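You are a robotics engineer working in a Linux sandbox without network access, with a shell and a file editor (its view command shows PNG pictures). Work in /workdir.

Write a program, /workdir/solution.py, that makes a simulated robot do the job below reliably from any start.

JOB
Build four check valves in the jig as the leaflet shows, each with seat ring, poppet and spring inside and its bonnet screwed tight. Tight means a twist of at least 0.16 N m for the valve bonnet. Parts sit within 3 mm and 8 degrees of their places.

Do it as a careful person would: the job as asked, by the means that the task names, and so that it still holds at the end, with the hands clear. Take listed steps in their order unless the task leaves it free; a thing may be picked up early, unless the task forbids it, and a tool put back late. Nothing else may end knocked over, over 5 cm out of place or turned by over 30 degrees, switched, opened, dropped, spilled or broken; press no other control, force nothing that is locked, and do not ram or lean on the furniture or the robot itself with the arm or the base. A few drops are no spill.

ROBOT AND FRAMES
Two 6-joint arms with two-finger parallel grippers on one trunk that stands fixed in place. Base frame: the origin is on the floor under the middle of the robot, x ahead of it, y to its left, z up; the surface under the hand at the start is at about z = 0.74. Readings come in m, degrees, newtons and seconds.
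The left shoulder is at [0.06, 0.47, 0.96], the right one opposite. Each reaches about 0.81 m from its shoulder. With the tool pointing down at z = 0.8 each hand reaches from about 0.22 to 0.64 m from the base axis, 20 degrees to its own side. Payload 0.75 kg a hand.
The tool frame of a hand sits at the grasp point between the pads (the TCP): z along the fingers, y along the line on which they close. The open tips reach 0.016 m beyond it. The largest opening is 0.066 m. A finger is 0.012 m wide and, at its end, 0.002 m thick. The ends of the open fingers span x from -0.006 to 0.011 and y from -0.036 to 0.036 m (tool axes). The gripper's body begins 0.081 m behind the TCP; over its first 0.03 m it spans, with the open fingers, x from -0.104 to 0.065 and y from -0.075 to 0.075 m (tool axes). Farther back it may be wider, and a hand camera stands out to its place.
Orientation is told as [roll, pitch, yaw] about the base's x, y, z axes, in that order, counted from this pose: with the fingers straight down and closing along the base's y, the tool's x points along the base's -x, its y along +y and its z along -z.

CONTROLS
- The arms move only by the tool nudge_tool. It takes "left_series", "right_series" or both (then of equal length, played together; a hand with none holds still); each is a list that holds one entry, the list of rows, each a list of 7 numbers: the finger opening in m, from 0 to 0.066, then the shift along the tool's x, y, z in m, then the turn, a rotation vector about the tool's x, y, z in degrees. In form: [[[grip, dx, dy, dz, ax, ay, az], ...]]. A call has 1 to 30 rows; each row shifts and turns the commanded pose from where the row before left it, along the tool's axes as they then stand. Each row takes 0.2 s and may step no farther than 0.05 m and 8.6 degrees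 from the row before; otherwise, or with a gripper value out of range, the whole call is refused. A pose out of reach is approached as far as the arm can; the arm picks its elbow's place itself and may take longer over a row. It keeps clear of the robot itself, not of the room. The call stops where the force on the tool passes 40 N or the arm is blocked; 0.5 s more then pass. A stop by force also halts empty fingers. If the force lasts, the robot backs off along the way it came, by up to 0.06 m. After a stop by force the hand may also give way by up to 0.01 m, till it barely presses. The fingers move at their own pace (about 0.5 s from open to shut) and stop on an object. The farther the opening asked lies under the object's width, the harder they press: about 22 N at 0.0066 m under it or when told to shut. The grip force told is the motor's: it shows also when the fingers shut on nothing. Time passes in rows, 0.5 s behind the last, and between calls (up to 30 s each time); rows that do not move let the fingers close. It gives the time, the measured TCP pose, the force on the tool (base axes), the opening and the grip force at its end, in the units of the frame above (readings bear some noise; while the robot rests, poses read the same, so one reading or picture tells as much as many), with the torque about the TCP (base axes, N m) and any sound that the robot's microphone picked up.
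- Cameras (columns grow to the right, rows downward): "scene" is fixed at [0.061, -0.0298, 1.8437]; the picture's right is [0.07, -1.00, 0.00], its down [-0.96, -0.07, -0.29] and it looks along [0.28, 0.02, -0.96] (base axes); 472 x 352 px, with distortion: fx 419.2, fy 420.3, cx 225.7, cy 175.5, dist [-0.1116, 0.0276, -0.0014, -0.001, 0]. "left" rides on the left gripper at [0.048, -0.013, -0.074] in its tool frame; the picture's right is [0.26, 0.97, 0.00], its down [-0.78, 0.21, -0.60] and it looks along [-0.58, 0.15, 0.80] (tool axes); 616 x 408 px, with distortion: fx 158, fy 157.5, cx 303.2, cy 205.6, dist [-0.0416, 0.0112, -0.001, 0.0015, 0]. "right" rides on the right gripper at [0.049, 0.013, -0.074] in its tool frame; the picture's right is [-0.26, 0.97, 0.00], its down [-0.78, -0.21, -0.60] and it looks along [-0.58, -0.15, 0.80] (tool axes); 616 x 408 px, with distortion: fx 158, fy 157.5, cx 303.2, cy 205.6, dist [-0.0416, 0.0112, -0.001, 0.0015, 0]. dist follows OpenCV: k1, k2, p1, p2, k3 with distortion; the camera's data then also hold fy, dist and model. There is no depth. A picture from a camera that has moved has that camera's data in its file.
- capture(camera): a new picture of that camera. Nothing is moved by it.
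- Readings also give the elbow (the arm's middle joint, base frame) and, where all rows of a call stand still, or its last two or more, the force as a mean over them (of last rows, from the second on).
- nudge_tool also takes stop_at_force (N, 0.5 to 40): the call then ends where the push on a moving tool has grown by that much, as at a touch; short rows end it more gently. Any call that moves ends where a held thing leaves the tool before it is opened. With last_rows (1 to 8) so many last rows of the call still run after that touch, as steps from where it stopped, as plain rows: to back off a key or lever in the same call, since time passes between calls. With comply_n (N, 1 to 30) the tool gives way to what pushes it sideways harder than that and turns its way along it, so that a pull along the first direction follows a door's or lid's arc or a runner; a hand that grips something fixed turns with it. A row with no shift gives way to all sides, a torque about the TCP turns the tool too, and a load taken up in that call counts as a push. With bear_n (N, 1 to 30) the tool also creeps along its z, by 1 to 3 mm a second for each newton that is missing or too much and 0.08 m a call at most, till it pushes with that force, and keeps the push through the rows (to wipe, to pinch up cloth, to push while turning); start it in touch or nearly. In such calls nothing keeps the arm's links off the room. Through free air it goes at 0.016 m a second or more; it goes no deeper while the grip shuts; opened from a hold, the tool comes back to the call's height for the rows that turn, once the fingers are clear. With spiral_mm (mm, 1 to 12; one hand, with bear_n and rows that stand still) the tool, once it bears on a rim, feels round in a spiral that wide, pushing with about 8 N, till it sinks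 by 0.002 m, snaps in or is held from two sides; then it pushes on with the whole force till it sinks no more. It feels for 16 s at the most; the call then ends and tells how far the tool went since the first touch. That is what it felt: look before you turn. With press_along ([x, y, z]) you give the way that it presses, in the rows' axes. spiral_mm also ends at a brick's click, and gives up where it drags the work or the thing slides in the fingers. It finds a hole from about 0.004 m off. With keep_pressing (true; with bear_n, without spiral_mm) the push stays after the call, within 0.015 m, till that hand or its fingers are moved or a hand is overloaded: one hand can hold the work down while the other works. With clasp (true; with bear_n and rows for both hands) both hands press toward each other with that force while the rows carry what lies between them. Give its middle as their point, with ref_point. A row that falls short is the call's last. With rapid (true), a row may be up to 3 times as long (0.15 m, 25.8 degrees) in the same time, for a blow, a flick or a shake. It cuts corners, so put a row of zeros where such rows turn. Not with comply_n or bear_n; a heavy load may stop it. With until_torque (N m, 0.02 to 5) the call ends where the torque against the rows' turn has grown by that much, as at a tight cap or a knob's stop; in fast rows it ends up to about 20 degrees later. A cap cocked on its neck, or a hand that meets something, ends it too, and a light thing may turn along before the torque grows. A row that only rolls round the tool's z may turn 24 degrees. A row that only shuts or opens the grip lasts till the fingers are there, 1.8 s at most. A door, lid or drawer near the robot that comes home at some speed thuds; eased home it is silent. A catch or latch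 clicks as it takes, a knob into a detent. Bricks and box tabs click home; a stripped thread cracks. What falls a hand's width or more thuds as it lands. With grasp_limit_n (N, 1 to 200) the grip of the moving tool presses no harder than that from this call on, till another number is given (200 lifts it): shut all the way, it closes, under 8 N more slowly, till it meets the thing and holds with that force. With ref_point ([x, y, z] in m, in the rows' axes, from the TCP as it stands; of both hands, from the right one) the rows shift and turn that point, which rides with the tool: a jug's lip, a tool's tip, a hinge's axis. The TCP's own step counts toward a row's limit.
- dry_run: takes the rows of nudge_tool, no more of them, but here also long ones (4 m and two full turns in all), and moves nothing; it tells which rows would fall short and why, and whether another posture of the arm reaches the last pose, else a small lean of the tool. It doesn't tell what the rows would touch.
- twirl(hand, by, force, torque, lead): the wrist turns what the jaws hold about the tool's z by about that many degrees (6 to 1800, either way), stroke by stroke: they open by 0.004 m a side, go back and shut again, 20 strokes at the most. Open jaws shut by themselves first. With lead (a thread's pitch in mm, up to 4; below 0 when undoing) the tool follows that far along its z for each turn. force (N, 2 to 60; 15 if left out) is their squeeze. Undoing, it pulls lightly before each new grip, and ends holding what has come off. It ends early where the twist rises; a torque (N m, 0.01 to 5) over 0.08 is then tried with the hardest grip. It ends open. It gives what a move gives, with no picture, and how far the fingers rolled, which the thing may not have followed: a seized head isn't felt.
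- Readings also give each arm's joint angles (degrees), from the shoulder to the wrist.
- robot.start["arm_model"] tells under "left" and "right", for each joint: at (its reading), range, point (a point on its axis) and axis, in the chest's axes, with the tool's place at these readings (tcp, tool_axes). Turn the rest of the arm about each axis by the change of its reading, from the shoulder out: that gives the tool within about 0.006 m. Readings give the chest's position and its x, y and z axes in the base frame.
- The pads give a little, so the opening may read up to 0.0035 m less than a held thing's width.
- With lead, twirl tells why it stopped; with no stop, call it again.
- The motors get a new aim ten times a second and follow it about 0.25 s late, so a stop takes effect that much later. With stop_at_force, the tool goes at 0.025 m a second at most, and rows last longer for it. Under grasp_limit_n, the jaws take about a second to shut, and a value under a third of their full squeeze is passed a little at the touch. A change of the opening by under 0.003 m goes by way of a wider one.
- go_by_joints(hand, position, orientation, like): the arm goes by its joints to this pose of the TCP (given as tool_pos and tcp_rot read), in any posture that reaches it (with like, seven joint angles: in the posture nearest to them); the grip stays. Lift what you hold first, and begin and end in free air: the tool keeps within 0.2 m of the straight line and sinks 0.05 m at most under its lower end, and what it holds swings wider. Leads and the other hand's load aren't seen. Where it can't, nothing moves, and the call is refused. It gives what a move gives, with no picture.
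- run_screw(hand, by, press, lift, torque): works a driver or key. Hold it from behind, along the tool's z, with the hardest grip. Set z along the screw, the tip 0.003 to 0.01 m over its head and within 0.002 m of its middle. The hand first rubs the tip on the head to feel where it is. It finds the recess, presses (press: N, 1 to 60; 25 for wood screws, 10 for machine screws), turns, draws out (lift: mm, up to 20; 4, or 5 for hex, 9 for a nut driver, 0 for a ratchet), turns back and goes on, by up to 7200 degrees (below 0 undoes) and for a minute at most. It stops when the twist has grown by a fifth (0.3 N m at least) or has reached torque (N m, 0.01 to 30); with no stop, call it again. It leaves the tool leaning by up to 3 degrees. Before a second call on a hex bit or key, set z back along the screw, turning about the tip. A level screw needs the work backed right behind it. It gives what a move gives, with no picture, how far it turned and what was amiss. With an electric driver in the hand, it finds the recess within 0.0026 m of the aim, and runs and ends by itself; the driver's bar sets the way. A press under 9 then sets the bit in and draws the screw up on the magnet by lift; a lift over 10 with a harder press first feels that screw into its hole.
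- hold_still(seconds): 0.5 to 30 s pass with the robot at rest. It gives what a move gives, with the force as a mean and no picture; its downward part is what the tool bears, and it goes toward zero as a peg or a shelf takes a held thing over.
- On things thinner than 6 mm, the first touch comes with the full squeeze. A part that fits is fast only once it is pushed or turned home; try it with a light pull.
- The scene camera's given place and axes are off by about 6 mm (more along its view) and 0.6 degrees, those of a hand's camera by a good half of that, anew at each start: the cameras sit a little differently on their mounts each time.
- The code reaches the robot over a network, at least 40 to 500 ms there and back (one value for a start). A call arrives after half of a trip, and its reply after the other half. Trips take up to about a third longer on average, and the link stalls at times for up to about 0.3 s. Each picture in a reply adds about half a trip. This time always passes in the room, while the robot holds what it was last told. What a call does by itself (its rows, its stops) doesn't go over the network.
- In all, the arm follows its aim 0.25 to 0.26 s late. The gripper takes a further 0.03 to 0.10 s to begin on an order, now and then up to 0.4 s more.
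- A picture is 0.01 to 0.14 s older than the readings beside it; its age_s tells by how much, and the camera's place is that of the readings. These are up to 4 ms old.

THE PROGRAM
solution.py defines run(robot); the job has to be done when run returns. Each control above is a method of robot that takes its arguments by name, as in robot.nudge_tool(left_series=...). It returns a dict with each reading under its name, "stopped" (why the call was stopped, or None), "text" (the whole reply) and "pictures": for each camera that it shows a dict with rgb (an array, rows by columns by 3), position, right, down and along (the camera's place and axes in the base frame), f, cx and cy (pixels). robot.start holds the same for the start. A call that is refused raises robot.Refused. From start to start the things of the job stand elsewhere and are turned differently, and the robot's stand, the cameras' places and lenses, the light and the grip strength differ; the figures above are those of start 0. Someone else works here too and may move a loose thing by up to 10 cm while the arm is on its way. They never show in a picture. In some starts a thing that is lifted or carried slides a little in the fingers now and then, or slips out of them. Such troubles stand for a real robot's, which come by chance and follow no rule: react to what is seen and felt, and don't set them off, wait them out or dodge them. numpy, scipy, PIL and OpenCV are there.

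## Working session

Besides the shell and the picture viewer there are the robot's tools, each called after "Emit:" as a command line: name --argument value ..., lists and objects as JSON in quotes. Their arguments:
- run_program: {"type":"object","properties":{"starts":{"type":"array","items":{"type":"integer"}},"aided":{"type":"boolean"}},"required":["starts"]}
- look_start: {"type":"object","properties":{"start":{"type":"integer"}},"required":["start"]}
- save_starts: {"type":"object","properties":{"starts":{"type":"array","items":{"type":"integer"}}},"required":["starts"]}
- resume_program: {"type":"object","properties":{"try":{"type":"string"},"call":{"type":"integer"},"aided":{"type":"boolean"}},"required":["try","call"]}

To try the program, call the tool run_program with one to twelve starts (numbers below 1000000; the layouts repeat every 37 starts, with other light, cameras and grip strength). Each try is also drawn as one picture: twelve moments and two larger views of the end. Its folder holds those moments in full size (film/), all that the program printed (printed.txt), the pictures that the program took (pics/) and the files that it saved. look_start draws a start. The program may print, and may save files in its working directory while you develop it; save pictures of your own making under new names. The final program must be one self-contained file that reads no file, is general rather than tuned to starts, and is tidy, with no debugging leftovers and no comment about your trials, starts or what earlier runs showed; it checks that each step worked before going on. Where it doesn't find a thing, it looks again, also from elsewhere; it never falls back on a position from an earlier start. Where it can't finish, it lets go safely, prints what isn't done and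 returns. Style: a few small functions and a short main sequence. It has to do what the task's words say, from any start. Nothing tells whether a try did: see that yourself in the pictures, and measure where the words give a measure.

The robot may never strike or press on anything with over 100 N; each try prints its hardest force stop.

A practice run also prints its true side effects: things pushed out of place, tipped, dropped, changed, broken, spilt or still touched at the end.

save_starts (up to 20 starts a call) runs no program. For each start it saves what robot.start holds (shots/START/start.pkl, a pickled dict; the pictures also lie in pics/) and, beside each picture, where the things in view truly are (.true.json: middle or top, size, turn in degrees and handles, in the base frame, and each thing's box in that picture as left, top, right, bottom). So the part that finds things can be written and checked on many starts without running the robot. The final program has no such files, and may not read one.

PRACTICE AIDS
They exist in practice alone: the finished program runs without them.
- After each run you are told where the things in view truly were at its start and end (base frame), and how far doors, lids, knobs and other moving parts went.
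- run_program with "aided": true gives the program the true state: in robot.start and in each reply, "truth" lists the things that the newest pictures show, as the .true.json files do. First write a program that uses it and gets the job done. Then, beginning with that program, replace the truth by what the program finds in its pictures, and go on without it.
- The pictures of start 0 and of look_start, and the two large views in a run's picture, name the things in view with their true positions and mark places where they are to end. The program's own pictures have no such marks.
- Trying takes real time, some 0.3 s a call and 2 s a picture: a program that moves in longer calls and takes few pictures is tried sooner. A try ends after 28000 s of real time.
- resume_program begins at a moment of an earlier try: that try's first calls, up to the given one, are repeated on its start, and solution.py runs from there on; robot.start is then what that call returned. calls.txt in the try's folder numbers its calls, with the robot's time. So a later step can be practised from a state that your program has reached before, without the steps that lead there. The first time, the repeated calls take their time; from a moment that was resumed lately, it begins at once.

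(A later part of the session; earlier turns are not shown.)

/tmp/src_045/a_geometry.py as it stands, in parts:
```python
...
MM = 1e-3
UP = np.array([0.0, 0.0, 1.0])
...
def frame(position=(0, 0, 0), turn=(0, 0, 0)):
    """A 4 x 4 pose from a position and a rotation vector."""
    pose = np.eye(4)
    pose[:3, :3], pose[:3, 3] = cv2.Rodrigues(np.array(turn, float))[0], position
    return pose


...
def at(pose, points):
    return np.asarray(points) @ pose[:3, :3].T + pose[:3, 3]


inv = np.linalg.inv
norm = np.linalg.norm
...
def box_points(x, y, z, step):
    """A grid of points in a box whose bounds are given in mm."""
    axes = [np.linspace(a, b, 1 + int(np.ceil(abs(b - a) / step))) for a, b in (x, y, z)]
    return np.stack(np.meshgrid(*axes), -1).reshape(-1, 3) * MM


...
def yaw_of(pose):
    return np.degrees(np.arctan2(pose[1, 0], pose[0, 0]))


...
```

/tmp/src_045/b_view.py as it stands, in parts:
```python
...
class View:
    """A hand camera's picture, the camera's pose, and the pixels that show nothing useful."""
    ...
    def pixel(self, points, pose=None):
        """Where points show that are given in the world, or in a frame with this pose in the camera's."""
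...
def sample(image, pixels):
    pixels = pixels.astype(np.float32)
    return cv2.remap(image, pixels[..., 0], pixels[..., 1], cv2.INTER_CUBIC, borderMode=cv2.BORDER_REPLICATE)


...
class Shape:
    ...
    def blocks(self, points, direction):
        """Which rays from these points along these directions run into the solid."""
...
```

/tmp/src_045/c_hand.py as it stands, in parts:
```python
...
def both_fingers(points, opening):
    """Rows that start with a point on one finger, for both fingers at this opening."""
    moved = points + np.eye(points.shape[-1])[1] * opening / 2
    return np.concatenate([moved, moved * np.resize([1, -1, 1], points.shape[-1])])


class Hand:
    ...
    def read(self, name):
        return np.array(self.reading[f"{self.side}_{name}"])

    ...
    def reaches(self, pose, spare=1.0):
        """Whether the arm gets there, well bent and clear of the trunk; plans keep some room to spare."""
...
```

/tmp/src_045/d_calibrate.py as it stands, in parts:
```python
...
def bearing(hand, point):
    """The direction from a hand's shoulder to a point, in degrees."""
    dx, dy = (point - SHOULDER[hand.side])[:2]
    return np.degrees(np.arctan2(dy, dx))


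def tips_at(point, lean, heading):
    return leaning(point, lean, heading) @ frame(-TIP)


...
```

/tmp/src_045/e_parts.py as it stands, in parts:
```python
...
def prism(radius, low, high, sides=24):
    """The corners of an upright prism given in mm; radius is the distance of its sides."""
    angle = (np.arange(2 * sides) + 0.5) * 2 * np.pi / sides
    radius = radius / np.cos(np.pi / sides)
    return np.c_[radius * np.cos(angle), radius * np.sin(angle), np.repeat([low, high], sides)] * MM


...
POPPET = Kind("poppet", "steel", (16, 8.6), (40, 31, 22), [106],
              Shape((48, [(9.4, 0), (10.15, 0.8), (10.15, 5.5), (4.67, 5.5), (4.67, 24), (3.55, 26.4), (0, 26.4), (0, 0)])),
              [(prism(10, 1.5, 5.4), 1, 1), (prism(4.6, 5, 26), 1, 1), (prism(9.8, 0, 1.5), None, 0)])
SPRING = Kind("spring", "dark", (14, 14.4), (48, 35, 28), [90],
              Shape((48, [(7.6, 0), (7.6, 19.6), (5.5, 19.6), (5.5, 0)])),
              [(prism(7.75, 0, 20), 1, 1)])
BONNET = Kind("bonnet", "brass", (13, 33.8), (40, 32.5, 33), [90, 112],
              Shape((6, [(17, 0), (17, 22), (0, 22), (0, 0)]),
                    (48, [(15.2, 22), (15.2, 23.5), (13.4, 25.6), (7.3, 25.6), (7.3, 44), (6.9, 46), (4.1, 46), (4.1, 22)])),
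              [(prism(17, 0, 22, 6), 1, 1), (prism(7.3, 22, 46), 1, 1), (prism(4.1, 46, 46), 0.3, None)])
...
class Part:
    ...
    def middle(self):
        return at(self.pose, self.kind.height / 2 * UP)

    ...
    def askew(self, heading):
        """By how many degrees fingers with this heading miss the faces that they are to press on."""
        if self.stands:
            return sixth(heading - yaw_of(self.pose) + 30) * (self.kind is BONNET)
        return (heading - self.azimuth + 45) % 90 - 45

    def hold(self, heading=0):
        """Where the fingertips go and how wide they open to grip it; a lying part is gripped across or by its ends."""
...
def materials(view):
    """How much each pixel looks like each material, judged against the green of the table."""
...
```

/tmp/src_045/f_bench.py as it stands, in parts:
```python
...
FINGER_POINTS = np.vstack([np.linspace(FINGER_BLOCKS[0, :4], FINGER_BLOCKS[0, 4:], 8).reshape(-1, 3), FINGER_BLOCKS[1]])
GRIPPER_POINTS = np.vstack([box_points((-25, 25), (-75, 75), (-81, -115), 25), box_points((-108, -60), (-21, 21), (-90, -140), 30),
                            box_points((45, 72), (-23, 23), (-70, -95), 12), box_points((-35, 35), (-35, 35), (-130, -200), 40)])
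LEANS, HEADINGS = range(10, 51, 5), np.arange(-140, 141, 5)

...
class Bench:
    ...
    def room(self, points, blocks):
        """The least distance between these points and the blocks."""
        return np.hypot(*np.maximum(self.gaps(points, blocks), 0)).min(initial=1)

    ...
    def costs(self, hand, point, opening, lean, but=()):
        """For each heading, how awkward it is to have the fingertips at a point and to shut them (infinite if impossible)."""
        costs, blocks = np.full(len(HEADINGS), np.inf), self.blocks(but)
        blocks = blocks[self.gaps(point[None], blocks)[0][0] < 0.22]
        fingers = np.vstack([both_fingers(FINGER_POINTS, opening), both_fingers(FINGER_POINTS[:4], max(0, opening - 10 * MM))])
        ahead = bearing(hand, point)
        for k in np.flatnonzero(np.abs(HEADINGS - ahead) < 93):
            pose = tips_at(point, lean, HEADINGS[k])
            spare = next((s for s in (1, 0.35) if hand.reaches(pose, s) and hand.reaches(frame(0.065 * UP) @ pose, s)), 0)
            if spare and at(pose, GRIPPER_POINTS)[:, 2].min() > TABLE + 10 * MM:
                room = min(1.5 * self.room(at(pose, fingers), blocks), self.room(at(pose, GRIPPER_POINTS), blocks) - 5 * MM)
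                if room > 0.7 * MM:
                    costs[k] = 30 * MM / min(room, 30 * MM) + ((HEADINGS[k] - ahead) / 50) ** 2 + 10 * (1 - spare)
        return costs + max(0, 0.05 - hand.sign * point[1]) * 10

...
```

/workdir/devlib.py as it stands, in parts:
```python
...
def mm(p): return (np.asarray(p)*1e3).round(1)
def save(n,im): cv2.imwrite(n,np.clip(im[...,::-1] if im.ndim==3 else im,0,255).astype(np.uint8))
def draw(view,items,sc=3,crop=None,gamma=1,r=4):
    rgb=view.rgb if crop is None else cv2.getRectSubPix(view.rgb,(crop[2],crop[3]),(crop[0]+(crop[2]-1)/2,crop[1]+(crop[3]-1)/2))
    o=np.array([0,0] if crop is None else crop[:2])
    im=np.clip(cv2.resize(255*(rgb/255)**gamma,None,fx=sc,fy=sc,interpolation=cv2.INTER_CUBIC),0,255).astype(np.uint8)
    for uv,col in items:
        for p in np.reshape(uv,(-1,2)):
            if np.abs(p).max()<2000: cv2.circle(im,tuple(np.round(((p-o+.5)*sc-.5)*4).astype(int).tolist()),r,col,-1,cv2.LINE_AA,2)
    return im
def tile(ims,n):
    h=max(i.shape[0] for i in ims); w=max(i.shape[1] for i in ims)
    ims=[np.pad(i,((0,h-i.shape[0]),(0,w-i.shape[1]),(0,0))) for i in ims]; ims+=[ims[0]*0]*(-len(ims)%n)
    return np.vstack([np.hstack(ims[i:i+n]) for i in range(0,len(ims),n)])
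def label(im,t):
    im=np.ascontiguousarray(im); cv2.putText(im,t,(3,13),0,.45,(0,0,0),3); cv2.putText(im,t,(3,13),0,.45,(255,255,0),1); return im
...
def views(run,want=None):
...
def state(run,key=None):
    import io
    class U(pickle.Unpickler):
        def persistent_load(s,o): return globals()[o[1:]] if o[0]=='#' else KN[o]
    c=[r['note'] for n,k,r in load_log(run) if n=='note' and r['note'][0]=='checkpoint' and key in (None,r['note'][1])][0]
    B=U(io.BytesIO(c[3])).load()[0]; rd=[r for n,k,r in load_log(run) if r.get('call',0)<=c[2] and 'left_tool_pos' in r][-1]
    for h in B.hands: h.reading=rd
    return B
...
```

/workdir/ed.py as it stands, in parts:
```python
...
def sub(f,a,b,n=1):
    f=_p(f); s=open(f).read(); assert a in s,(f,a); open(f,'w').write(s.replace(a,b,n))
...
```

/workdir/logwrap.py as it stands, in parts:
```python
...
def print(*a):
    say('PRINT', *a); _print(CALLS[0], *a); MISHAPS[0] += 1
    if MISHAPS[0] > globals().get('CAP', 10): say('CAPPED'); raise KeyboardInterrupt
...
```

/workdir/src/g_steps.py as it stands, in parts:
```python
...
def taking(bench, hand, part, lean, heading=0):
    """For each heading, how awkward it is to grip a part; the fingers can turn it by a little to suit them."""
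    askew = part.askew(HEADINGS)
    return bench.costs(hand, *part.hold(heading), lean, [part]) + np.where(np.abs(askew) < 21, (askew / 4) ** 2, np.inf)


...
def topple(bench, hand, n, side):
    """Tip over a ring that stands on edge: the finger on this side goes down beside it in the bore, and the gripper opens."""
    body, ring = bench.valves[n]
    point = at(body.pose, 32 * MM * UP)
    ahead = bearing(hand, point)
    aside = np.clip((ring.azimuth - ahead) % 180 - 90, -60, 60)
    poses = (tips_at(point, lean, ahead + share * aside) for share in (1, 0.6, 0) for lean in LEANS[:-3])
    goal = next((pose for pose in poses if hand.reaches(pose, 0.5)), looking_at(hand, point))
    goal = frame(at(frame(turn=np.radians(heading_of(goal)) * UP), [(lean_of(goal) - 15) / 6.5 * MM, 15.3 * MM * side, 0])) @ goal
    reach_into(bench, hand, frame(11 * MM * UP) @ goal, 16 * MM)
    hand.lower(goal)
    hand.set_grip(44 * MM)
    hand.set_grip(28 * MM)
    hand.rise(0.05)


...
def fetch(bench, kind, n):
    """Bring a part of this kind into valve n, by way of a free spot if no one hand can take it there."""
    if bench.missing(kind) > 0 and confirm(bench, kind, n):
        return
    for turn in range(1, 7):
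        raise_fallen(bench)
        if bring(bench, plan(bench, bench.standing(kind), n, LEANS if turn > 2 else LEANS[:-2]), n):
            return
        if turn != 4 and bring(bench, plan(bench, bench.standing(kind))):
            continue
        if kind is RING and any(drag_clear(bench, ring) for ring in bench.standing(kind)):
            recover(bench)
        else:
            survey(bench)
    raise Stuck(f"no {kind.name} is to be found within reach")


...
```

View /workdir/v/a.png

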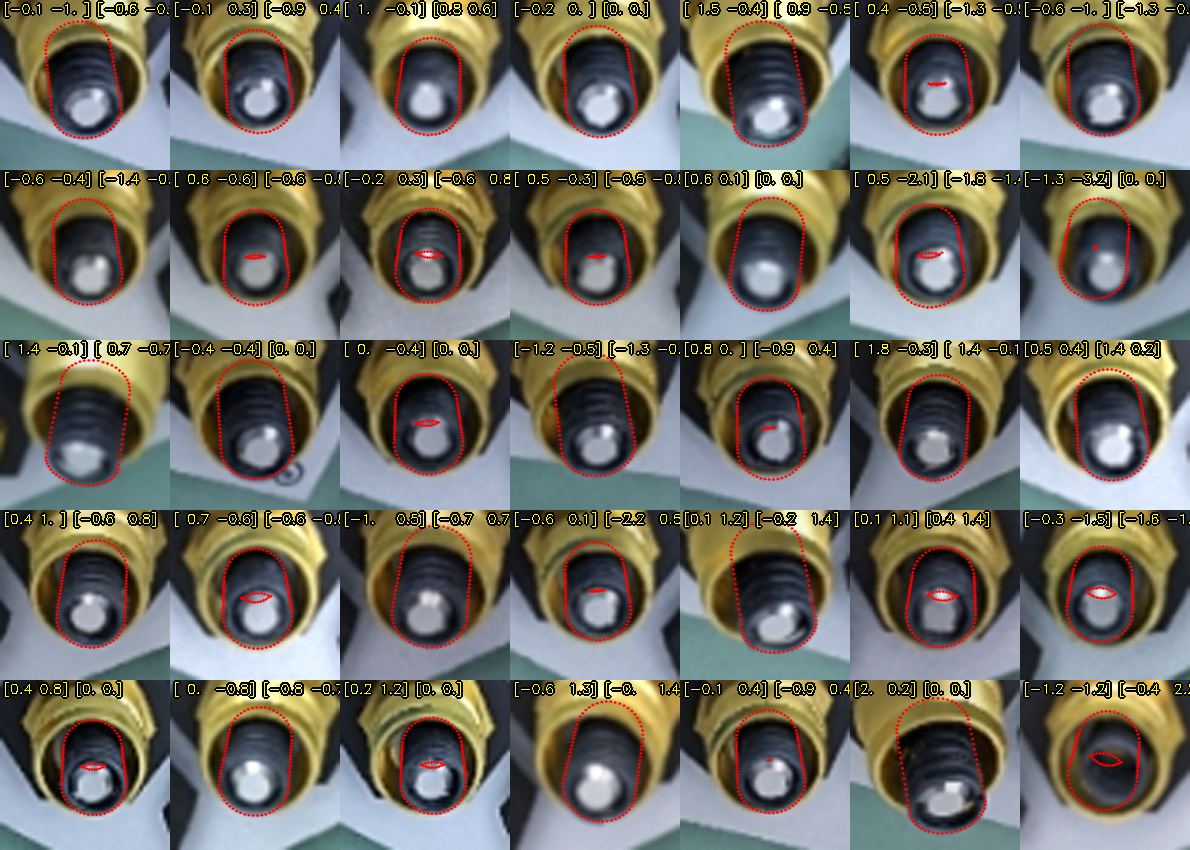

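```bash
cd /workdir && cat > t134.py <<'E'
from devlib import *
import re
D=[]
for run in sorted(glob.glob('runs/0[34][0-9]_start*')):
    try: txt=open(run+'/log.txt').read()
    except Exception: continue
    cs={int(l.split()[0]):(int(l.split()[3]),float(l.split()[-1])) for l in txt.split('\n') if ' placed poppet' in l or ' placed seat ring' in l and 0}
    cs.update({int(l.split()[0]):(int(l.split()[4]),-1) for l in txt.split('\n') if ' placed seat ring' in l})
    if not cs: continue
    try: B=state(run,'clear_behind_jig'); vs=list(views(run,set(cs)))
    except Exception as e: continue
    for v in vs:
        n,sh=cs[v.call]
        if not v.truth: continue
        seen=[x for x in v.notes if x[0]=='jig'][0][1]; v.pose=B.jig@inv(seen)
        p=B.nests[n][:3,3]; has={k:t for t in v.truth for k in ('body','poppet','ring','spring') if k in t['name'] and norm(np.array(t['centre'][:2])-p[:2])<.015 and t['foot_top_z'][1]<.805}
        if 'body' not in has or 'spring' in has: continue
        if len(v.truth)>=16 and 'poppet' not in has and sum('poppet' in t['name'] for t in v.truth)==0: continue
        v.rgb=v.rgb.astype(np.uint8); v.picture=None; v.notes=None; v.reading=None; v.truth=None
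        D.append((run[5:],v.call,sh,'poppet' in has,'ring' in has,B.nests[n],v.__dict__))
pickle.dump(D,open('/tmp/pop.pkl','wb')); print(len(D),sum(d[3] for d in D))
E
timeout 560 python t134.py
```

```text
263 94
```

```bash
cd /workdir && cat > t135.py <<'E'
from devlib import *
D=pickle.load(open('/tmp/pop.pkl','rb'))
def mk(d):
    v=View.__new__(View); v.__dict__.update(d[6]); v.rgb=v.rgb.astype(np.float32); return v
def score(v,body):
    maps=materials(v)
    top=np.vstack([prism(2.5,26,26,8)[:8],prism(3.8,20,23,8)])+box_points((-1.5,1.5),(-1.5,1.5),(0,0),1.5)[:,None]
    px=v.pixel(at(body@frame(POPPET.seat*UP),top))
    return sample(np.float32(maps['brass']<.3),px).mean(1).max(), sample(maps['white'],px).mean(1).max(), sample(maps['steel'],px).mean(1).max()
R=[(d[3],d[4],d[2],*score(mk(d),d[5])) for d in D]; R=np.array(R,float)
for name,m in (('poppet',R[:,0]==1),('ring only',(R[:,0]==0)&(R[:,1]==1)),('neither',(R[:,0]==0)&(R[:,1]==0))):
    print(name,m.sum())
    for c in (2,3,4,5): print('   ',np.percentile(R[m,c],[0,2,10,50,90,98,100]).round(2))
ims=[]
o=[i for i in np.argsort(-R[:,3]-R[:,2]) if not R[i,0]][:16]+[i for i in np.argsort(R[:,2]) if R[i,0]][:16]
for i in o:
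    v=mk(D[i]); u=v.pixel(at(D[i][5],.04*UP)); ims.append(label(draw(v,[],2.8,(int(u[0])-25,int(u[1])-25,50,50)),'%d %.2f %.2f'%(R[i,0],R[i,2],R[i,3])))
save('v/a.png',tile(ims,8))
E
python t135.py
```

```text
poppet 94
    [0.28 0.49 0.58 0.67 0.76 0.81 0.83]
    [0.66 0.74 0.83 0.93 1.01 1.02 1.02]
    [0.95 1.08 1.37 1.5  1.69 1.85 2.07]
    [0.64 0.68 0.84 0.94 0.99 1.   1.01]
ring only 165
    [-1.   -1.   -1.   -1.    0.32  0.44  0.51]
    [0.   0.   0.03 0.19 0.48 1.   1.01]
    [0.01 0.01 0.04 0.13 0.54 1.63 1.72]
    [0.   0.   0.01 0.06 0.37 1.   1.  ]
neither 4
    [-1.   -1.   -1.   -1.    0.17  0.57  0.67]
    [0.   0.   0.   0.41 0.93 0.96 0.97]
    [0.   0.   0.02 0.18 1.16 1.46 1.54]
    [0.   0.   0.   0.02 0.61 0.8  0.85]
```

View /workdir/v/a.png

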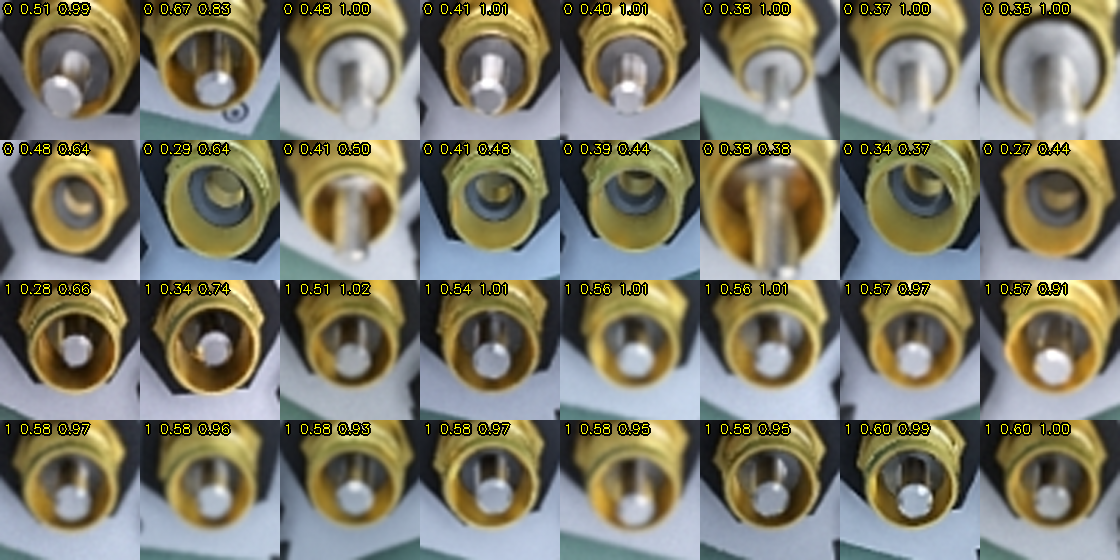

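```bash
cd /workdir && grep -n -B12 -A14 "fell short" runs/045_start43/log.txt | cut -c1-330 | head -48
```

```text
546-1062    closed in [-1.  -0.2 -0.6]
547-1063    shut 34.0 [446.4 334.2 755.7]
548-1064    load [-0.5 -0.2 -0.5] change [-0.2 -0.1  0. ] [-0.3 -0.   0.1] 0.71 w 34.0 
549-1064    gripped 34.0 21.8 [-0.5 -0.2 -0.5]
550-1064  insert 0 -60
551-1069    load [-0.2 -0.2 -0.5] change [-0.  -0.1 -0.2] [-1.5  0.   0.3] 0.59 w 34.0 
552-1069    target [-0.3  0.3] 0.25 jig 0.82 off [-0.2  1.1  0.4] AT [ 4.2 -1.6 68. ]
553-1071    load [-0.7 -0.2 -1. ] change [ 0.  -1.1  0.7] [-3.8  0.   1.6] 0.56 w 33.8 
554-1071    target [-0.3  0.3] 0.25 jig 0.85 off [-0.2  1.2  0.7] AT [ 4.7 -4.8 65.4]
555-1081      settle False 10 [ 1.  -2.6 11.6]
556-1084    ! nudge_tool stopped in row 10 (left hand): the force on the tool passed its limit at 40 N (the readings are from after the stop); the commanded pose is now the measured one []
557-1084 PRINT trying again: stopped in row 10 (left hand): the force on the tool passed its limit at 40 N (the readings are from after the stop); the commanded pose is now the measured one
558:1085 PRINT trying again: the left arm fell short
559:1086 PRINT trying again: the left arm fell short
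560:1087 PRINT trying again: the left arm fell short
561:1088 PRINT trying again: the left arm fell short
562:1089 PRINT trying again: the left arm fell short
563:1090 PRINT trying again: the left arm fell short
564:1091 PRINT trying again: the left arm fell short
565:1092 PRINT trying again: the left arm fell short
566-1092 CAPPED
567-1092 END real 2482 s
```

```bash
cd /workdir && cat > t136.py <<'E'
from devlib import *
B=state('45:37','fit body 2'); print(mm(B.jig[:3,3]), yaw_of(B.jig))
p=[q for q in B.loose if q.kind is SPRING and q.middle[0]>.58][0]; print(mm(p.middle), mm(at(inv(B.station),p.middle)))
pt,op=p.hold(); blocks=B.blocks([p]); fingers=np.vstack([both_fingers(FINGER_POINTS,op),both_fingers(FINGER_POINTS[:4],op-.01)])
for h in B.hands:
  for lean in range(30,66,5):
    out=[]
    for hd in range(-80,81,10):
        if abs(hd-bearing(h,pt))>50: continue
        pose=tips_at(pt,lean,hd); sp=[s for s in (1,.35,0,-1) if h.reaches(pose,s)]; su=[s for s in (1,.35,0,-1) if h.reaches(frame(.065*UP)@pose,s)]
        out.append('%d:%s/%s f%.0f g%.0f'%(hd,sp[0] if sp else 'x',su[0] if su else 'x',1e3*B.room(at(pose,fingers),blocks),1e3*B.room(at(pose,GRIPPER_POINTS),blocks)))
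    print(h.side,lean,' '.join(out))
E
python t136.py; ls shots | wc -l; ls shots/0 shots/0/pics
```

```text
[530.8 -17.7 752. ] 89.51257943221827
[ 698.  -349.2  751.8] [ 170.  -330.1   11.8]
left 30 -80:x/x f37 g3 -70:x/x f34 g8 -60:x/x f31 g9 -50:x/x f29 g8 -40:x/x f31 g15 -30:x/x f30 g23 -20:x/x f30 g35 -10:x/x f29 g43
left 35 -80:x/x f36 g0 -70:x/x f30 g0 -60:x/x f26 g2 -50:x/x f25 g8 -40:x/x f28 g15 -30:x/x f28 g22 -20:x/x f29 g35 -10:x/x f28 g37
left 40 -80:x/x f32 g0 -70:x/x f25 g0 -60:x/x f22 g0 -50:x/x f21 g2 -40:x/x f24 g11 -30:x/x f26 g19 -20:x/x f28 g27 -10:x/x f28 g28
left 45 -80:x/x f27 g0 -70:x/x f21 g0 -60:x/x f18 g0 -50:x/x f18 g0 -40:x/x f22 g8 -30:x/x f25 g18 -20:x/x f26 g19 -10:x/x f28 g20
left 50 -80:x/x f23 g0 -70:x/x f18 g0 -60:x/x f15 g0 -50:x/x f15 g0 -40:x/x f19 g5 -30:x/x f23 g8 -20:x/x f24 g11 -10:x/x f27 g12
left 55 -80:x/x f20 g0 -70:x/x f15 g0 -60:x/x f12 g0 -50:x/x f13 g0 -40:x/x f17 g0 -30:x/x f20 g0 -20:x/x f23 g6 -10:x/x f26 g9
left 60 -80:x/x f18 g0 -70:x/x f12 g0 -60:x/x f10 g0 -50:x/x f11 g0 -40:x/x f15 g0 -30:x/x f17 g0 -20:x/x f17 g2 -10:x/x f21 g7
left 65 -80:x/x f16 g0 -70:x/x f11 g0 -60:x/x f8 g0 -50:x/x f10 g0 -40:x/x f11 g0 -30:x/x f11 g0 -20:x/x f12 g0 -10:x/x f16 g5
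right 30 -30:1/1 f30 g23 -20:1/1 f30 g35 -10:1/1 f29 g43 0:1/1 f27 g45 10:1/1 f26 g45 20:1/1 f26 g45 30:1/1 f27 g41 40:1/1 f30 g39 50:1/1 f33 g40 60:1/0.35 f36 g38
right 35 -30:1/1 f28 g22 -20:1/1 f29 g35 -10:1/1 f28 g37 0:1/1 f26 g36 10:1/1 f25 g36 20:1/1 f25 g36 30:1/1 f26 g35 40:1/1 f28 g31 50:1/1 f30 g33 60:1/1 f34 g31
right 40 -30:1/1 f26 g19 -20:1/1 f28 g27 -10:1/1 f28 g28 0:1/1 f26 g27 10:0.35/1 f24 g27 20:1/1 f23 g27 30:1/1 f24 g31 40:1/1 f25 g27 50:1/1 f28 g29 60:1/1 f32 g27
right 45 -30:1/1 f25 g18 -20:1/1 f26 g19 -10:1/1 f28 g20 0:0.35/1 f25 g18 10:-1/0.35 f23 g18 20:0.35/1 f21 g18 30:1/1 f22 g24 40:1/1 f23 g24 50:1/1 f26 g26 60:1/1 f30 g24
right 50 -30:1/1 f23 g8 -20:1/1 f24 g11 -10:1/1 f27 g12 0:0.35/0.35 f24 g8 10:x/-1 f21 g8 20:0/0.35 f19 g8 30:1/1 f19 g18 40:1/1 f21 g22 50:1/1 f23 g24 60:1/1 f27 g21
right 55 -30:1/1 f20 g0 -20:1/1 f23 g6 -10:0.35/1 f26 g9 0:-1/0.35 f23 g1 10:x/x f20 g0 20:-1/0 f18 g0 30:0.35/1 f17 g15 40:1/1 f18 g20 50:1/1 f20 g18 60:1/1 f24 g15
right 60 -30:1/1 f17 g0 -20:0.35/1 f17 g2 -10:0/0.35 f21 g7 0:-1/-1 f22 g1 10:x/x f18 g0 20:x/-1 f16 g0 30:-1/0.35 f15 g11 40:0.35/1 f15 g15 50:1/1 f17 g11 60:1/1 f20 g7
right 65 -30:1/1 f11 g0 -20:0.35/0.35 f12 g0 -10:-1/0 f16 g5 0:x/-1 f18 g1 10:x/x f13 g0 20:x/x f11 g0 30:-1/-1 f11 g0 40:0/0.35 f11 g0 50:0.35/1 f12 g0 60:1/1 f14 g0
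37
shots/0:
pics
start.pkl

shots/0/pics:
000_left.json
000_left.png
000_left.true.json
000_right.json
000_right.png
000_right.true.json
000_scene.json
000_scene.png
000_scene.true.json
```

```bash
cd /workdir && sed -i 's/q.middle\[0\]>.58\]/q.middle[0]>.58 and abs(q.middle[1])<.1]/' t136.py && python t136.py; grep "^1085 \|^1086 " runs/045_start43/calls.txt | cut -c1-300; python - <<'E'
import pickle
L=pickle.load(open('/workdir/runs/045_start43/log.pkl','rb'))
for n,k,r in L:
    if r.get('call') in (1084,1085,1086): print(r['call'],str(k)[:300]); print(r['text'][:1100].replace('\n',' | '))
E
```

```text
[530.8 -17.7 752. ] 89.51257943221827
[614.4  11.9 750. ] [83.4 30.3 10. ]
left 30 -80:x/x f14 g13 -70:x/x f14 g25 -60:x/x f14 g33 -50:x/x f15 g33 -40:x/x f16 g33 -30:x/x f17 g33 -20:x/x f18 g33 -10:x/x f21 g33 0:x/x f23 g33 10:x/x f20 g33
left 35 -80:x/x f14 g14 -70:x/x f14 g24 -60:x/x f13 g24 -50:x/x f14 g24 -40:x/-1 f14 g24 -30:x/x f15 g24 -20:x/x f17 g24 -10:x/x f19 g24 0:x/x f22 g24 10:x/x f19 g24
left 40 -80:x/x f13 g9 -70:x/x f12 g16 -60:x/-1 f12 g15 -50:-1/0.35 f12 g15 -40:0/1 f13 g15 -30:-1/0.35 f14 g15 -20:x/-1 f15 g15 -10:x/x f17 g15 0:x/x f19 g15 10:x/x f17 g15
left 45 -80:x/x f12 g7 -70:x/-1 f11 g9 -60:-1/1 f11 g6 -50:1/1 f11 g6 -40:1/1 f11 g6 -30:1/1 f12 g6 -20:-1/1 f14 g6 -10:x/-1 f15 g6 0:x/x f17 g6 10:x/x f15 g6
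left 50 -80:x/x f11 g7 -70:x/1 f10 g6 -60:0.35/1 f9 g0 -50:1/1 f9 g0 -40:1/1 f10 g0 -30:1/1 f10 g0 -20:0.35/1 f11 g0 -10:x/1 f13 g0 0:x/x f15 g0 10:x/x f13 g0
left 55 -80:x/x f9 g0 -70:x/1 f9 g0 -60:1/1 f8 g0 -50:1/1 f6 g0 -40:-1/0.35 f6 g0 -30:1/1 f6 g0 -20:1/1 f8 g0 -10:-1/1 f9 g0 0:x/x f10 g0 10:x/x f9 g0
left 60 -80:x/-1 f4 g0 -70:-1/1 f4 g0 -60:1/1 f4 g0 -50:0.35/1 f3 g0 -40:x/x f2 g0 -30:0/1 f3 g0 -20:1/1 f4 g0 -10:-1/1 f4 g0 0:x/-1 f4 g0 10:x/x f4 g0
left 65 -80:x/-1 f0 g0 -70:x/1 f0 g0 -60:0.35/1 f0 g0 -50:-1/0 f0 g0 -40:x/x f0 g0 -30:-1/-1 f0 g0 -20:0.35/0.35 f0 g0 -10:x/1 f0 g0 0:x/-1 f0 g0 10:x/x f0 g0
right 30 0:x/x f23 g33 10:x/x f20 g33 20:x/x f18 g33 30:x/x f16 g33 40:x/x f15 g33 50:x/x f15 g33 60:x/x f14 g32 70:x/x f14 g24 80:x/x f15 g12
right 35 0:x/x f22 g24 10:x/x f19 g24 20:x/x f17 g24 30:x/x f15 g24 40:x/x f14 g24 50:x/x f14 g24 60:x/x f13 g24 70:x/x f14 g23 80:x/x f14 g13
right 40 0:x/x f19 g15 10:x/x f17 g15 20:x/x f15 g15 30:x/x f13 g15 40:x/-1 f13 g15 50:x/x f12 g15 60:x/x f12 g15 70:x/x f12 g15 80:x/x f13 g8
right 45 0:x/x f17 g6 10:x/x f15 g6 20:x/-1 f14 g6 30:x/0.35 f12 g6 40:x/1 f11 g6 50:x/0.35 f11 g6 60:x/-1 f11 g6 70:x/x f11 g6 80:x/x f12 g6
right 50 0:x/x f15 g0 10:x/x f13 g0 20:x/0.35 f11 g0 30:-1/1 f10 g0 40:0/1 f10 g0 50:-1/1 f9 g0 60:x/1 f9 g0 70:x/-1 f10 g0 80:x/x f11 g7
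right 55 0:x/x f10 g0 10:x/-1 f9 g0 20:x/1 f8 g0 30:0.35/1 f6 g0 40:-1/0.35 f6 g0 50:0.35/1 f6 g0 60:-1/1 f8 g0 70:x/0.35 f9 g0 80:x/x f9 g0
right 60 0:x/x f4 g0 10:x/0.35 f4 g0 20:-1/1 f4 g0 30:0.35/0.35 f3 g0 40:x/-1 f2 g0 50:0.35/0.35 f3 g0 60:-1/1 f4 g0 70:x/1 f4 g0 80:x/x f4 g0
right 65 0:x/x f0 g0 10:x/0.35 f0 g0 20:x/1 f0 g0 30:-1/0.35 f0 g0 40:x/x f0 g0 50:-1/0 f0 g0 60:-1/1 f0 g0 70:x/1 f0 g0 80:x/x f0 g0
1085 2030.7 s nudge_tool
1086 2032.0 s nudge_tool
1084 {'left_series': [[[0.0, -0.0017, 0.0035, 0.0009, 0.0, 0.0, -0.0], [0.0, 0.0027, 0.0003, -0.0015, 0.0, 0.0, -0.0], [0.0, 0.002, -0.0019, -0.0011, 0.0, 0.0, -0.0], [0.0, 0.0004, -0.003, -0.0002, 0.0, 0.0, -0.0], [0.0, -0.0017, -0.0024, 0.001, 0.0, 0.0, -0.0], [0.0, -0.0027, -0.0003, 0.0015, 0.0, 0.0, 
time_s: 2028.8 | left_tool_pos: [0.5241, -0.0546, 0.8412] | left_tcp_rot: [-0.7, -31.6, -61.3] | left_force: [-8.8, 9.0, 0.0] | left_moment: [-0.09, -0.2, 0.04] | left_gripper_width: 0.034 | left_grasp_force: 21.5 | left_joint angles: [46.1, 67.4, 0.0, 24.4, 10.1, 58.2, -18.5] | left_elbow: [0.2679, 0.2539, 1.021] | right_tool_pos: [0.3307, -0.3626, 0.9867] | right_tcp_rot: [0.6, 0.6, 21.2] | right_force: [-1.3, -0.7, -0.9] | right_moment: [0.03, -0.15, 0.0] | right_gripper_width: 0.0 | right_grasp_force: 17.4 | right_joint angles: [21.3, -10.4, 0.0, 115.8, 0.6, 75.3, -0.1] | right_elbow: [0.0639, -0.4681, 1.2661] | left joints allow a turn about the tool's z of: [150.0, -190.0] | chest position: [0.0001, 0.0, 0.9601] | chest axes: [[1.0, 0.0, 0.0], [0.0, 1.0, 0.0], [0.0, 0.0, 1.0]] | stops so far: 1, the hardest at 40 N | stopped in row 10 (left hand): the force on the tool passed its limit at 40 N (the readings are from after the stop); the commanded pose is now the measured one
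1085 {'left_series': [[[0.0, -0.0052, -0.0001, -0.0085, -0.0, 0.0, 0.0], [0.0, -0.0053, -0.0001, -0.0085, -0.0, 0.0, 0.0], [0.0, -0.0052, -0.0001, -0.0085, -0.0, 0.0, 0.0], [0.0, -0.0053, -0.0001, -0.0086, -0.0, 0.0, 0.0], [0.0, -0.0052, -0.0001, -0.0085, -0.0, 0.0, 0.0], [0.0, -0.0052, -0.0001, -0.0085,
time_s: 2030.7 | left_tool_pos: [0.5229, -0.0531, 0.8909] | left_tcp_rot: [-0.7, -31.6, -61.2] | left_force: [0.5, -0.8, 0.0] | left_moment: [0.2, 0.29, -0.05] | left_gripper_width: 0.034 | left_grasp_force: 21.8 | left_joint angles: [46.1, 68.9, 0.0, 11.9, 9.2, 69.0, -16.4] | left_elbow: [0.2691, 0.253, 1.0129] | left hand out of reach, approached as far as the arm can: row 6 (row 6: the arm is stretched; short by 0.011 m and 0.0 degrees) | right_tool_pos: [0.3307, -0.3626, 0.9867] | right_tcp_rot: [0.6, 0.6, 21.2] | right_force: [-2.2, -0.7, -0.4] | right_moment: [0.06, -0.14, -0.02] | right_gripper_width: 0.0 | right_grasp_force: 17.3 | right_joint angles: [21.3, -10.4, 0.0, 115.8, 0.6, 75.3, -0.1] | right_elbow: [0.0639, -0.4681, 1.2661] | left joints allow a turn about the tool's z of: [160.0, -190.0] | chest position: [0.0001, 0.0, 0.9601] | chest axes: [[1.0, 0.0, 0.0], [0.0, 1.0, 0.0], [0.0, 0.0, 1.0]] | stops so far: 1, the hardest at 40 N
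1086 {'left_series': [[[0.0, -0.0063, -0.0001, -0.0102, 0.0, 0.0, -0.0], [0.0, -0.0063, -0.0001, -0.0102, 0.0, 0.0, -0.0], [0.0, -0.0063, -0.0002, -0.0103, 0.0, 0.0, -0.0], [0.0, -0.0063, -0.0001, -0.0102, 0.0, 0.0, -0.0], [0.0, -0.0062, -0.0001, -0.0102, 0.0, 0.0, -0.0]]]}
time_s: 2032.0 | left_tool_pos: [0.5197, -0.0496, 0.8925] | left_tcp_rot: [-1.0, -30.4, -61.1] | left_force: [-3.9, 3.9, -1.4] | left_moment: [0.09, 0.21, -0.06] | left_gripper_width: 0.034 | left_grasp_force: 21.6 | left_joint angles: [46.1, 67.6, 0.0, 13.8, 9.1, 69.6, -16.3] | left_elbow: [0.2679, 0.2541, 1.0201] | left hand out of reach, approached as far as the arm can: row 2 (row 2: the arm is stretched; short by 0.012 m and 0.0 degrees) | right_tool_pos: [0.3307, -0.3626, 0.9867] | right_tcp_rot: [0.6, 0.6, 21.2] | right_force: [-1.3, -0.1, -0.1] | right_moment: [0.03, -0.11, 0.01] | right_gripper_width: 0.0 | right_grasp_force: 17.3 | right_joint angles: [21.3, -10.4, 0.0, 115.8, 0.6, 75.3, -0.1] | right_elbow: [0.0639, -0.4681, 1.2661] | left joints allow a turn about the tool's z of: [150.0, -190.0] | chest position: [0.0001, 0.0, 0.9601] | chest axes: [[1.0, 0.0, 0.0], [0.0, 1.0, 0.0], [0.0, 0.0, 1.0]] | stops so far: 1, the hardest at 40 N
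```

```bash
cd /workdir && cat > t137.py <<'E'
from devlib import *
done={}
for run in sorted(glob.glob('runs/0[2-4][0-9]_start*'))[::-1]:
    s=int(run.split('start')[1]); 
    if s%37 in done: continue
    try:
        if 'STEP clear_behind_jig' not in open(run+'/log.txt').read(): continue
        B=state(run,'clear_behind_jig')
    except Exception as e: continue
    done[s%37]=run
    out=[]
    for p in B.loose:
        q=mm(at(inv(B.station),p.middle))
        if q[0]>40 and abs(q[1])<200: out.append((p.kind.name,*q[:2].round().astype(int).tolist()))
    print(s%37,run[5:],mm(B.jig[:2,3]),out)
print(sorted(set(range(37))-set(done)))
E
timeout 500 python t137.py; python -c "
import json;d=json.load(open('/workdir/shots/0/pics/000_scene.true.json'));print(len(d), d[0] if isinstance(d,list) else list(d))"
```

```text
11 045_start48 [472.7 -10.8] [('seat ring', 80, 38), ('seat ring', 74, -59), ('body', 42, 192), ('poppet', 74, -154), ('bonnet', 69, 123)]
10 045_start47 [522.6  46.5] [('seat ring', 77, -68), ('seat ring', 77, 10)]
9 045_start46 [525.6  40.2] [('bonnet', 75, 124), ('body', 88, -58)]
8 045_start45 [575.   -6.2] []
7 045_start44 [478.3  -0.7] []
6 045_start43 [521.9  45.1] [('seat ring', 85, -112), ('spring', 81, -9)]
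5 045_start42 [522.   -7.3] [('poppet', 57, -147)]
4 045_start41 [ 532.9 -120.6] [('seat ring', 79, 64), ('body', 79, -39)]
3 045_start40 [522.7  43.9] [('poppet', 83, -122), ('spring', 91, -58)]
2 045_start39 [476.5 -12.6] [('body', 70, 78), ('poppet', 60, -148), ('poppet', 86, -66)]
1 045_start38 [527.5 -60.8] [('seat ring', 82, -59), ('body', 68, 123)]
0 045_start37 [530.8 -17.7] [('spring', 82, 29)]
36 037_start36 [524.1  38.2] [('spring', 76, -28)]
35 037_start35 [ 530.2 -105.8] [('bonnet', 79, 126), ('seat ring', 70, -39)]
34 037_start34 [531.  -67.3] [('spring', 92, -152), ('poppet', 71, 7)]
33 037_start33 [523.5 -12. ] [('body', 74, -66), ('bonnet', 71, 23)]
32 037_start32 [479.3 -10. ] [('bonnet', 78, 107), ('spring', 76, -66), ('poppet', 82, -9)]
31 037_start31 [517.   44.5] [('seat ring', 86, -96), ('body', 72, 82), ('poppet', 81, -137)]
30 037_start30 [526.   40.1] []
29 037_start29 [476.9  -9.2] [('seat ring', 84, -31), ('bonnet', 77, 115), ('poppet', 87, -85), ('poppet', 68, 28), ('poppet', 97, -178)]
28 037_start28 [476.9 -12.1] [('body', 78, 84), ('spring', 72, -78)]
27 037_start27 [477.7 -10.9] [('poppet', 72, -126), ('body', 67, 63)]
26 037_start26 [525.4  38.4] [('seat ring', 76, -127)]
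25 037_start25 [472.7  38.5] [('body', 80, 127)]
15 036_start15 [575.4 -13.9] []
24 035_start24 [527.3  41.4] [('seat ring', 75, 38), ('poppet', 77, -83)]
23 035_start23 [576.7 -57.3] [('bonnet', 78, 134), ('spring', 76, -128)]
22 035_start22 [525.3  40.8] [('body', 77, -77)]
21 035_start21 [524.6  37.1] [('body', 75, 103), ('spring', 64, -176)]
20 035_start20 [475.9  38.1] [('seat ring', 78, 8), ('poppet', 69, -198)]
19 035_start19 [525.  -61.4] [('spring', 69, -113)]
18 035_start18 [ 475.9 -105.5] [('poppet', 90, -12), ('poppet', 85, -112)]
17 035_start17 [522.8  38.4] [('seat ring', 75, 61), ('body', 70, 134)]
16 035_start16 [479.9 -60.7] [('body', 76, 66)]
14 035_start14 [469.3  35.4] [('seat ring', 73, 92), ('poppet', 72, -4)]
13 035_start13 [472.9 -14.2] [('seat ring', 73, 81), ('bonnet', 70, -1)]
[12]
2 ['time_s', 'things']
```

```bash
cd /workdir && cat ed.py && python - <<'E'
from ed import *
sub('src/f_bench.py','LEANS, HEADINGS = range(10, 51, 5), np.arange(-140, 141, 5)','LEANS, HEADINGS = (10, 15, 20, 25, 30, 35, 40, 42, 44, 46, 50), np.arange(-140, 141, 5)')
sub('src/f_bench.py','blocks) - 5 * MM)','blocks) - 3.5 * MM)')
sub('src/g_steps.py','LEANS if turn > 2 else LEANS[:-2]','LEANS if turn > 2 else LEANS[:7]')
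sub('src/g_steps.py','for lean in LEANS[:-3])','for lean in LEANS[:6])')
E
cat > t138.py <<'E'
from devlib import *
for run in ['45:37','45:40','45:43','37:36','45:46','45:47','37:33','37:34','35:23','35:24','45:41','37:31']:
    B=state(run,'clear_behind_jig')
    for p in list(B.loose):
        q=mm(at(inv(B.station),p.middle))
        if q[0]>40 and abs(q[1])<135:
            out=[]; p0=p.pose.copy()
            for d in ((0,0),(5,0),(10,0),(15,0),(-5,0),(-10,0),(0,10),(0,-10)):
                p.pose=frame([d[0]*MM,d[1]*MM,0])@p0
                best=min([(taking(B,h,p,l).min()+(l/20)**2,l) for h in B.hands for l in LEANS[3:]])
                out.append('%s'%('-' if np.isinf(best[0]) else '%d(%.0f)'%(best[1],best[0])))
            p.pose=p0; print(run,p.kind.name,mm(p.middle[:2]),q[:2],*out)
E
python t138.py
```

```text
import os
def _p(f):
    for c in (f,'/workdir/'+f,'/workdir/src/'+f):
        if os.path.exists(c): return c
    raise FileNotFoundError(f)
def sub(f,a,b,n=1):
    f=_p(f); s=open(f).read(); assert a in s,(f,a); open(f,'w').write(s.replace(a,b,n))
def cut(f,a,b,new):
    """replace from the start of a up to (not including) b"""
    f=_p(f); s=open(f).read(); i=s.index(a); j=s.index(b,i) if b else len(s); open(f,'w').write(s[:i]+new+s[j:])
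45:37 spring [612.5  10.5] [81.5 28.9] 44(11) 44(17) 46(28) - 42(8) 40(7) 40(7) 44(17)
45:40 poppet [606.3 -77.5] [  83.2 -121.8] 30(3) 30(3) 30(4) 30(4) 25(3) 25(3) 30(3) 25(3)
45:40 spring [614.  -13.7] [ 91.1 -58. ] 42(8) 44(10) 44(17) 50(24) 40(7) 40(7) 44(17) 40(6)
45:43 seat ring [607.6 -65.5] [  84.6 -111.5] 30(4) 30(4) 35(5) 35(8) 30(4) 30(5) 30(4) 30(4)
45:43 spring [603.4  37.2] [81.4 -8.7] 35(5) 35(5) 35(5) 40(6) 35(5) 30(5) 35(4) 35(5)Traceback (most recent call last):
  File "/workdir/t138.py", line 10, in <module>
    best=min([(taking(B,h,p,l).min()+(l/20)**2,l) for h in B.hands for l in LEANS[3:]])
               ~~~~~~^^^^^^^^^
  File "/workdir/src/g_steps.py", line 104, in taking
    return bench.costs(hand, *part.hold(heading), lean, [part]) + np.where(np.abs(askew) < 21, (askew / 4) ** 2, np.inf)
           ~~~~~~~~~~~^^^^^^^^^^^^^^^^^^^^^^^^^^^^^^^^^^^^^^^^^
  File "/workdir/src/f_bench.py", line 124, in costs
    costs, blocks = np.full(len(HEADINGS), np.inf), self.blocks(but)
                                                    ~~~~~~~~~~~^^^^^
  File "/workdir/src/f_bench.py", line 52, in blocks
    for part in self.parts + self.bumps:
                             ^^^^^^^^^^
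AttributeError: 'Bench' object has no attribute 'bumps'
```

```bash
cd /workdir && sed -i "s/    B=state(run,'clear_behind_jig')/    B=state(run,'clear_behind_jig'); B.__dict__.setdefault('bumps',[])/; s/\['45:37','45:40','45:43',/[/" t138.py && python t138.py
```

```text
37:36 spring [600.3   9.6] [ 76.4 -28.2] 40(7) 40(7) 42(8) 44(11) 40(7) 35(7) 35(5) 40(7)
45:46 bonnet [599.7 164.6] [ 74.9 124. ] 25(4) 25(4) 25(4) 25(4) 25(4) 25(4) 25(7) 25(3)
45:46 body [613.5 -17.8] [ 87.6 -58.5] 40(6) 42(7) 44(8) 46(10) 40(6) 40(6) 44(8) 40(6)
45:47 seat ring [599.7 -21.4] [ 76.8 -68.3] 40(9) 40(9) 42(9) 44(10) 40(11) 40(13) 42(11) 35(7)
45:47 seat ring [599.7  56.9] [77.2 10. ] 30(5) 30(4) 35(5) 35(5) 30(5) 30(6) 30(4) 30(5)
37:33 body [597.8 -78. ] [ 73.9 -66.4] 25(3) 25(3) 30(3) 30(3) 25(3) 25(4) 30(4) 25(3)
37:33 bonnet [594.6  11.5] [71.2 23.2] 40(10) 40(8) 40(7) 40(7) 42(19) 35(20) 35(9) 42(10)
37:34 poppet [602.  -61.2] [71.   6.8] 30(4) 30(4) 30(3) 35(4) 30(4) 30(5) 30(4) 30(4)
35:23 bonnet [654.   77.4] [ 78.1 134.3] 44(48) - - - 40(35) 35(28) 35(23) 40(52)
35:23 spring [ 653.4 -185.3] [  75.9 -128.4] 25(3) 25(3) 25(3) 30(3) 25(3) 25(3) 25(3) 25(4)
35:24 seat ring [601.7  79.5] [74.6 37.7] 25(4) 30(4) 30(4) 30(4) 25(5) 30(6) 25(4) 30(5)
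35:24 poppet [604.4 -41. ] [ 76.7 -82.8] 35(5) 35(4) 35(4) 40(5) 35(5) 30(5) 35(5) 30(4)
45:41 seat ring [613.4 -58.7] [79.  63.7] 35(5) 35(5) 35(5) 40(10) 30(5) 35(7) 35(6) 30(4)
45:41 body [ 610.9 -161.8] [ 78.9 -39.4] 25(3) 25(3) 25(3) 25(3) 25(3) 25(3) 25(3) 25(3)
37:31 seat ring [603.1 -51.3] [ 85.8 -96. ] 35(7) 35(6) 35(9) 44(14) 35(7) 30(6) 35(6) 30(7)
37:31 body [588.6 126.8] [71.8 82.1] 25(3) 25(3) 25(3) 25(3) 25(3) 25(4) 25(3) 25(3)
```

```bash
cd /workdir && cat > t136.py <<'E'
from devlib import *
B=state('35:23','clear_behind_jig'); B.bumps=[]; print(mm(B.jig[:3,3]), yaw_of(B.jig))
p=[q for q in B.loose if q.kind is BONNET and q.middle[0]>.64 and abs(q.middle[1])<.1][0]; print(mm(p.middle), mm(at(inv(B.station),p.middle)), yaw_of(p.pose))
pt,op=p.hold(); blocks=B.blocks([p]); fingers=np.vstack([both_fingers(FINGER_POINTS,op),both_fingers(FINGER_POINTS[:4],op-.01)])
for h in B.hands[:1]:
  for lean in range(30,56,5):
    out=[]
    for hd in range(-70,1,5):
        pose=tips_at(pt,lean,hd); sp=[s for s in (1,.35,0,-1) if h.reaches(pose,s)]; su=[s for s in (1,.35,0,-1) if h.reaches(frame(.065*UP)@pose,s)]
        out.append('%d(%.0f):%s/%s f%.0f g%.0f'%(hd,p.askew(hd),sp[0] if sp else 'x',su[0] if su else 'x',1e3*B.room(at(pose,fingers),blocks),1e3*B.room(at(pose,GRIPPER_POINTS),blocks)))
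    print(h.side,lean,' '.join(o for o in out if ':x' not in o))
E
python t136.py; grep -E "pick|PRINT" runs/035_start23/log.txt | head -8
```

```text
[576.7 -57.3 752. ] 90.32893759980018
[654.   77.4 765. ] [ 78.1 134.3  25. ] 40.0
left 30 
left 35 -40(10):-1/0 f7 g6 -35(15):-1/0 f7 g7 -30(20):-1/0 f5 g10 -25(25):-1/0 f3 g13
left 40 -55(-5):-1/0.35 f6 g2 -50(0):0.35/1 f6 g2 -45(5):1/1 f6 g2 -40(10):1/1 f7 g2 -35(15):1/1 f6 g2 -30(20):1/1 f5 g4 -25(25):1/1 f3 g9 -20(-30):0.35/1 f2 g14 -15(-25):0/1 f2 g20 -10(-20):-1/0.35 f2 g23
left 45 -60(-10):-1/1 f5 g0 -55(-5):1/1 f5 g0 -50(0):1/1 f5 g0 -45(5):1/1 f6 g0 -40(10):1/1 f6 g0 -35(15):1/1 f3 g0 -30(20):1/1 f2 g0 -25(25):1/1 f2 g6 -20(-30):1/1 f2 g11 -15(-25):1/1 f2 g17 -10(-20):0.35/1 f2 g15 -5(-15):-1/1 f2 g13
left 50 -65(-15):-1/1 f4 g0 -60(-10):0.35/1 f5 g0 -55(-5):1/1 f5 g0 -50(0):1/1 f5 g0 -45(5):1/1 f5 g0 -40(10):0.35/1 f5 g0 -35(15):0/1 f0 g0 -30(20):0/1 f0 g0 -25(25):0.35/1 f0 g4 -20(-30):1/1 f0 g7 -15(-25):1/1 f0 g7 -10(-20):1/1 f0 g7 -5(-15):0.35/1 f0 g7
left 55 -65(-15):-1/1 f2 g0 -60(-10):1/1 f4 g0 -55(-5):1/1 f4 g0 -50(0):1/1 f4 g0 -45(5):0.35/0.35 f4 g0 -40(10):-1/0 f3 g0 -35(15):-1/-1 f0 g0 -30(20):-1/-1 f0 g0 -25(25):0/0.35 f0 g2 -20(-30):0.35/1 f0 g0 -15(-25):1/1 f0 g0 -10(-20):1/1 f0 g0 -5(-15):0.35/1 f0 g0 0(-10):-1/1 f0 g0
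58  pick bonnet left (40, -30) [654.   77.4 742. ] yaw 40.0 tilt 0.0 0.97
74 PRINT trying again: the bonnet was not gripped well
150 PRINT trying again: stopped in row 13 (left hand): the held thing left the tool; the commanded pose is now the measured one
250  pick spring right (25, 10) [ 652.9 -182.9  742. ] yaw 0.0 tilt 0.0 0.94
277  pick body right (30, 40) [420. -20. 742.] yaw 20.0 tilt 0.0 0.98
307  pick body left (30, -30) [601.1 144.7 742. ] yaw 0.0 tilt 0.0 0.96
416  pick body right (35, 40) [493.3  72.6 742. ] yaw 50.0 tilt 0.0 0.98
449  pick body left (10, -55) [420.6 251.3 742. ] yaw 30.0 tilt 0.0 0.95
```

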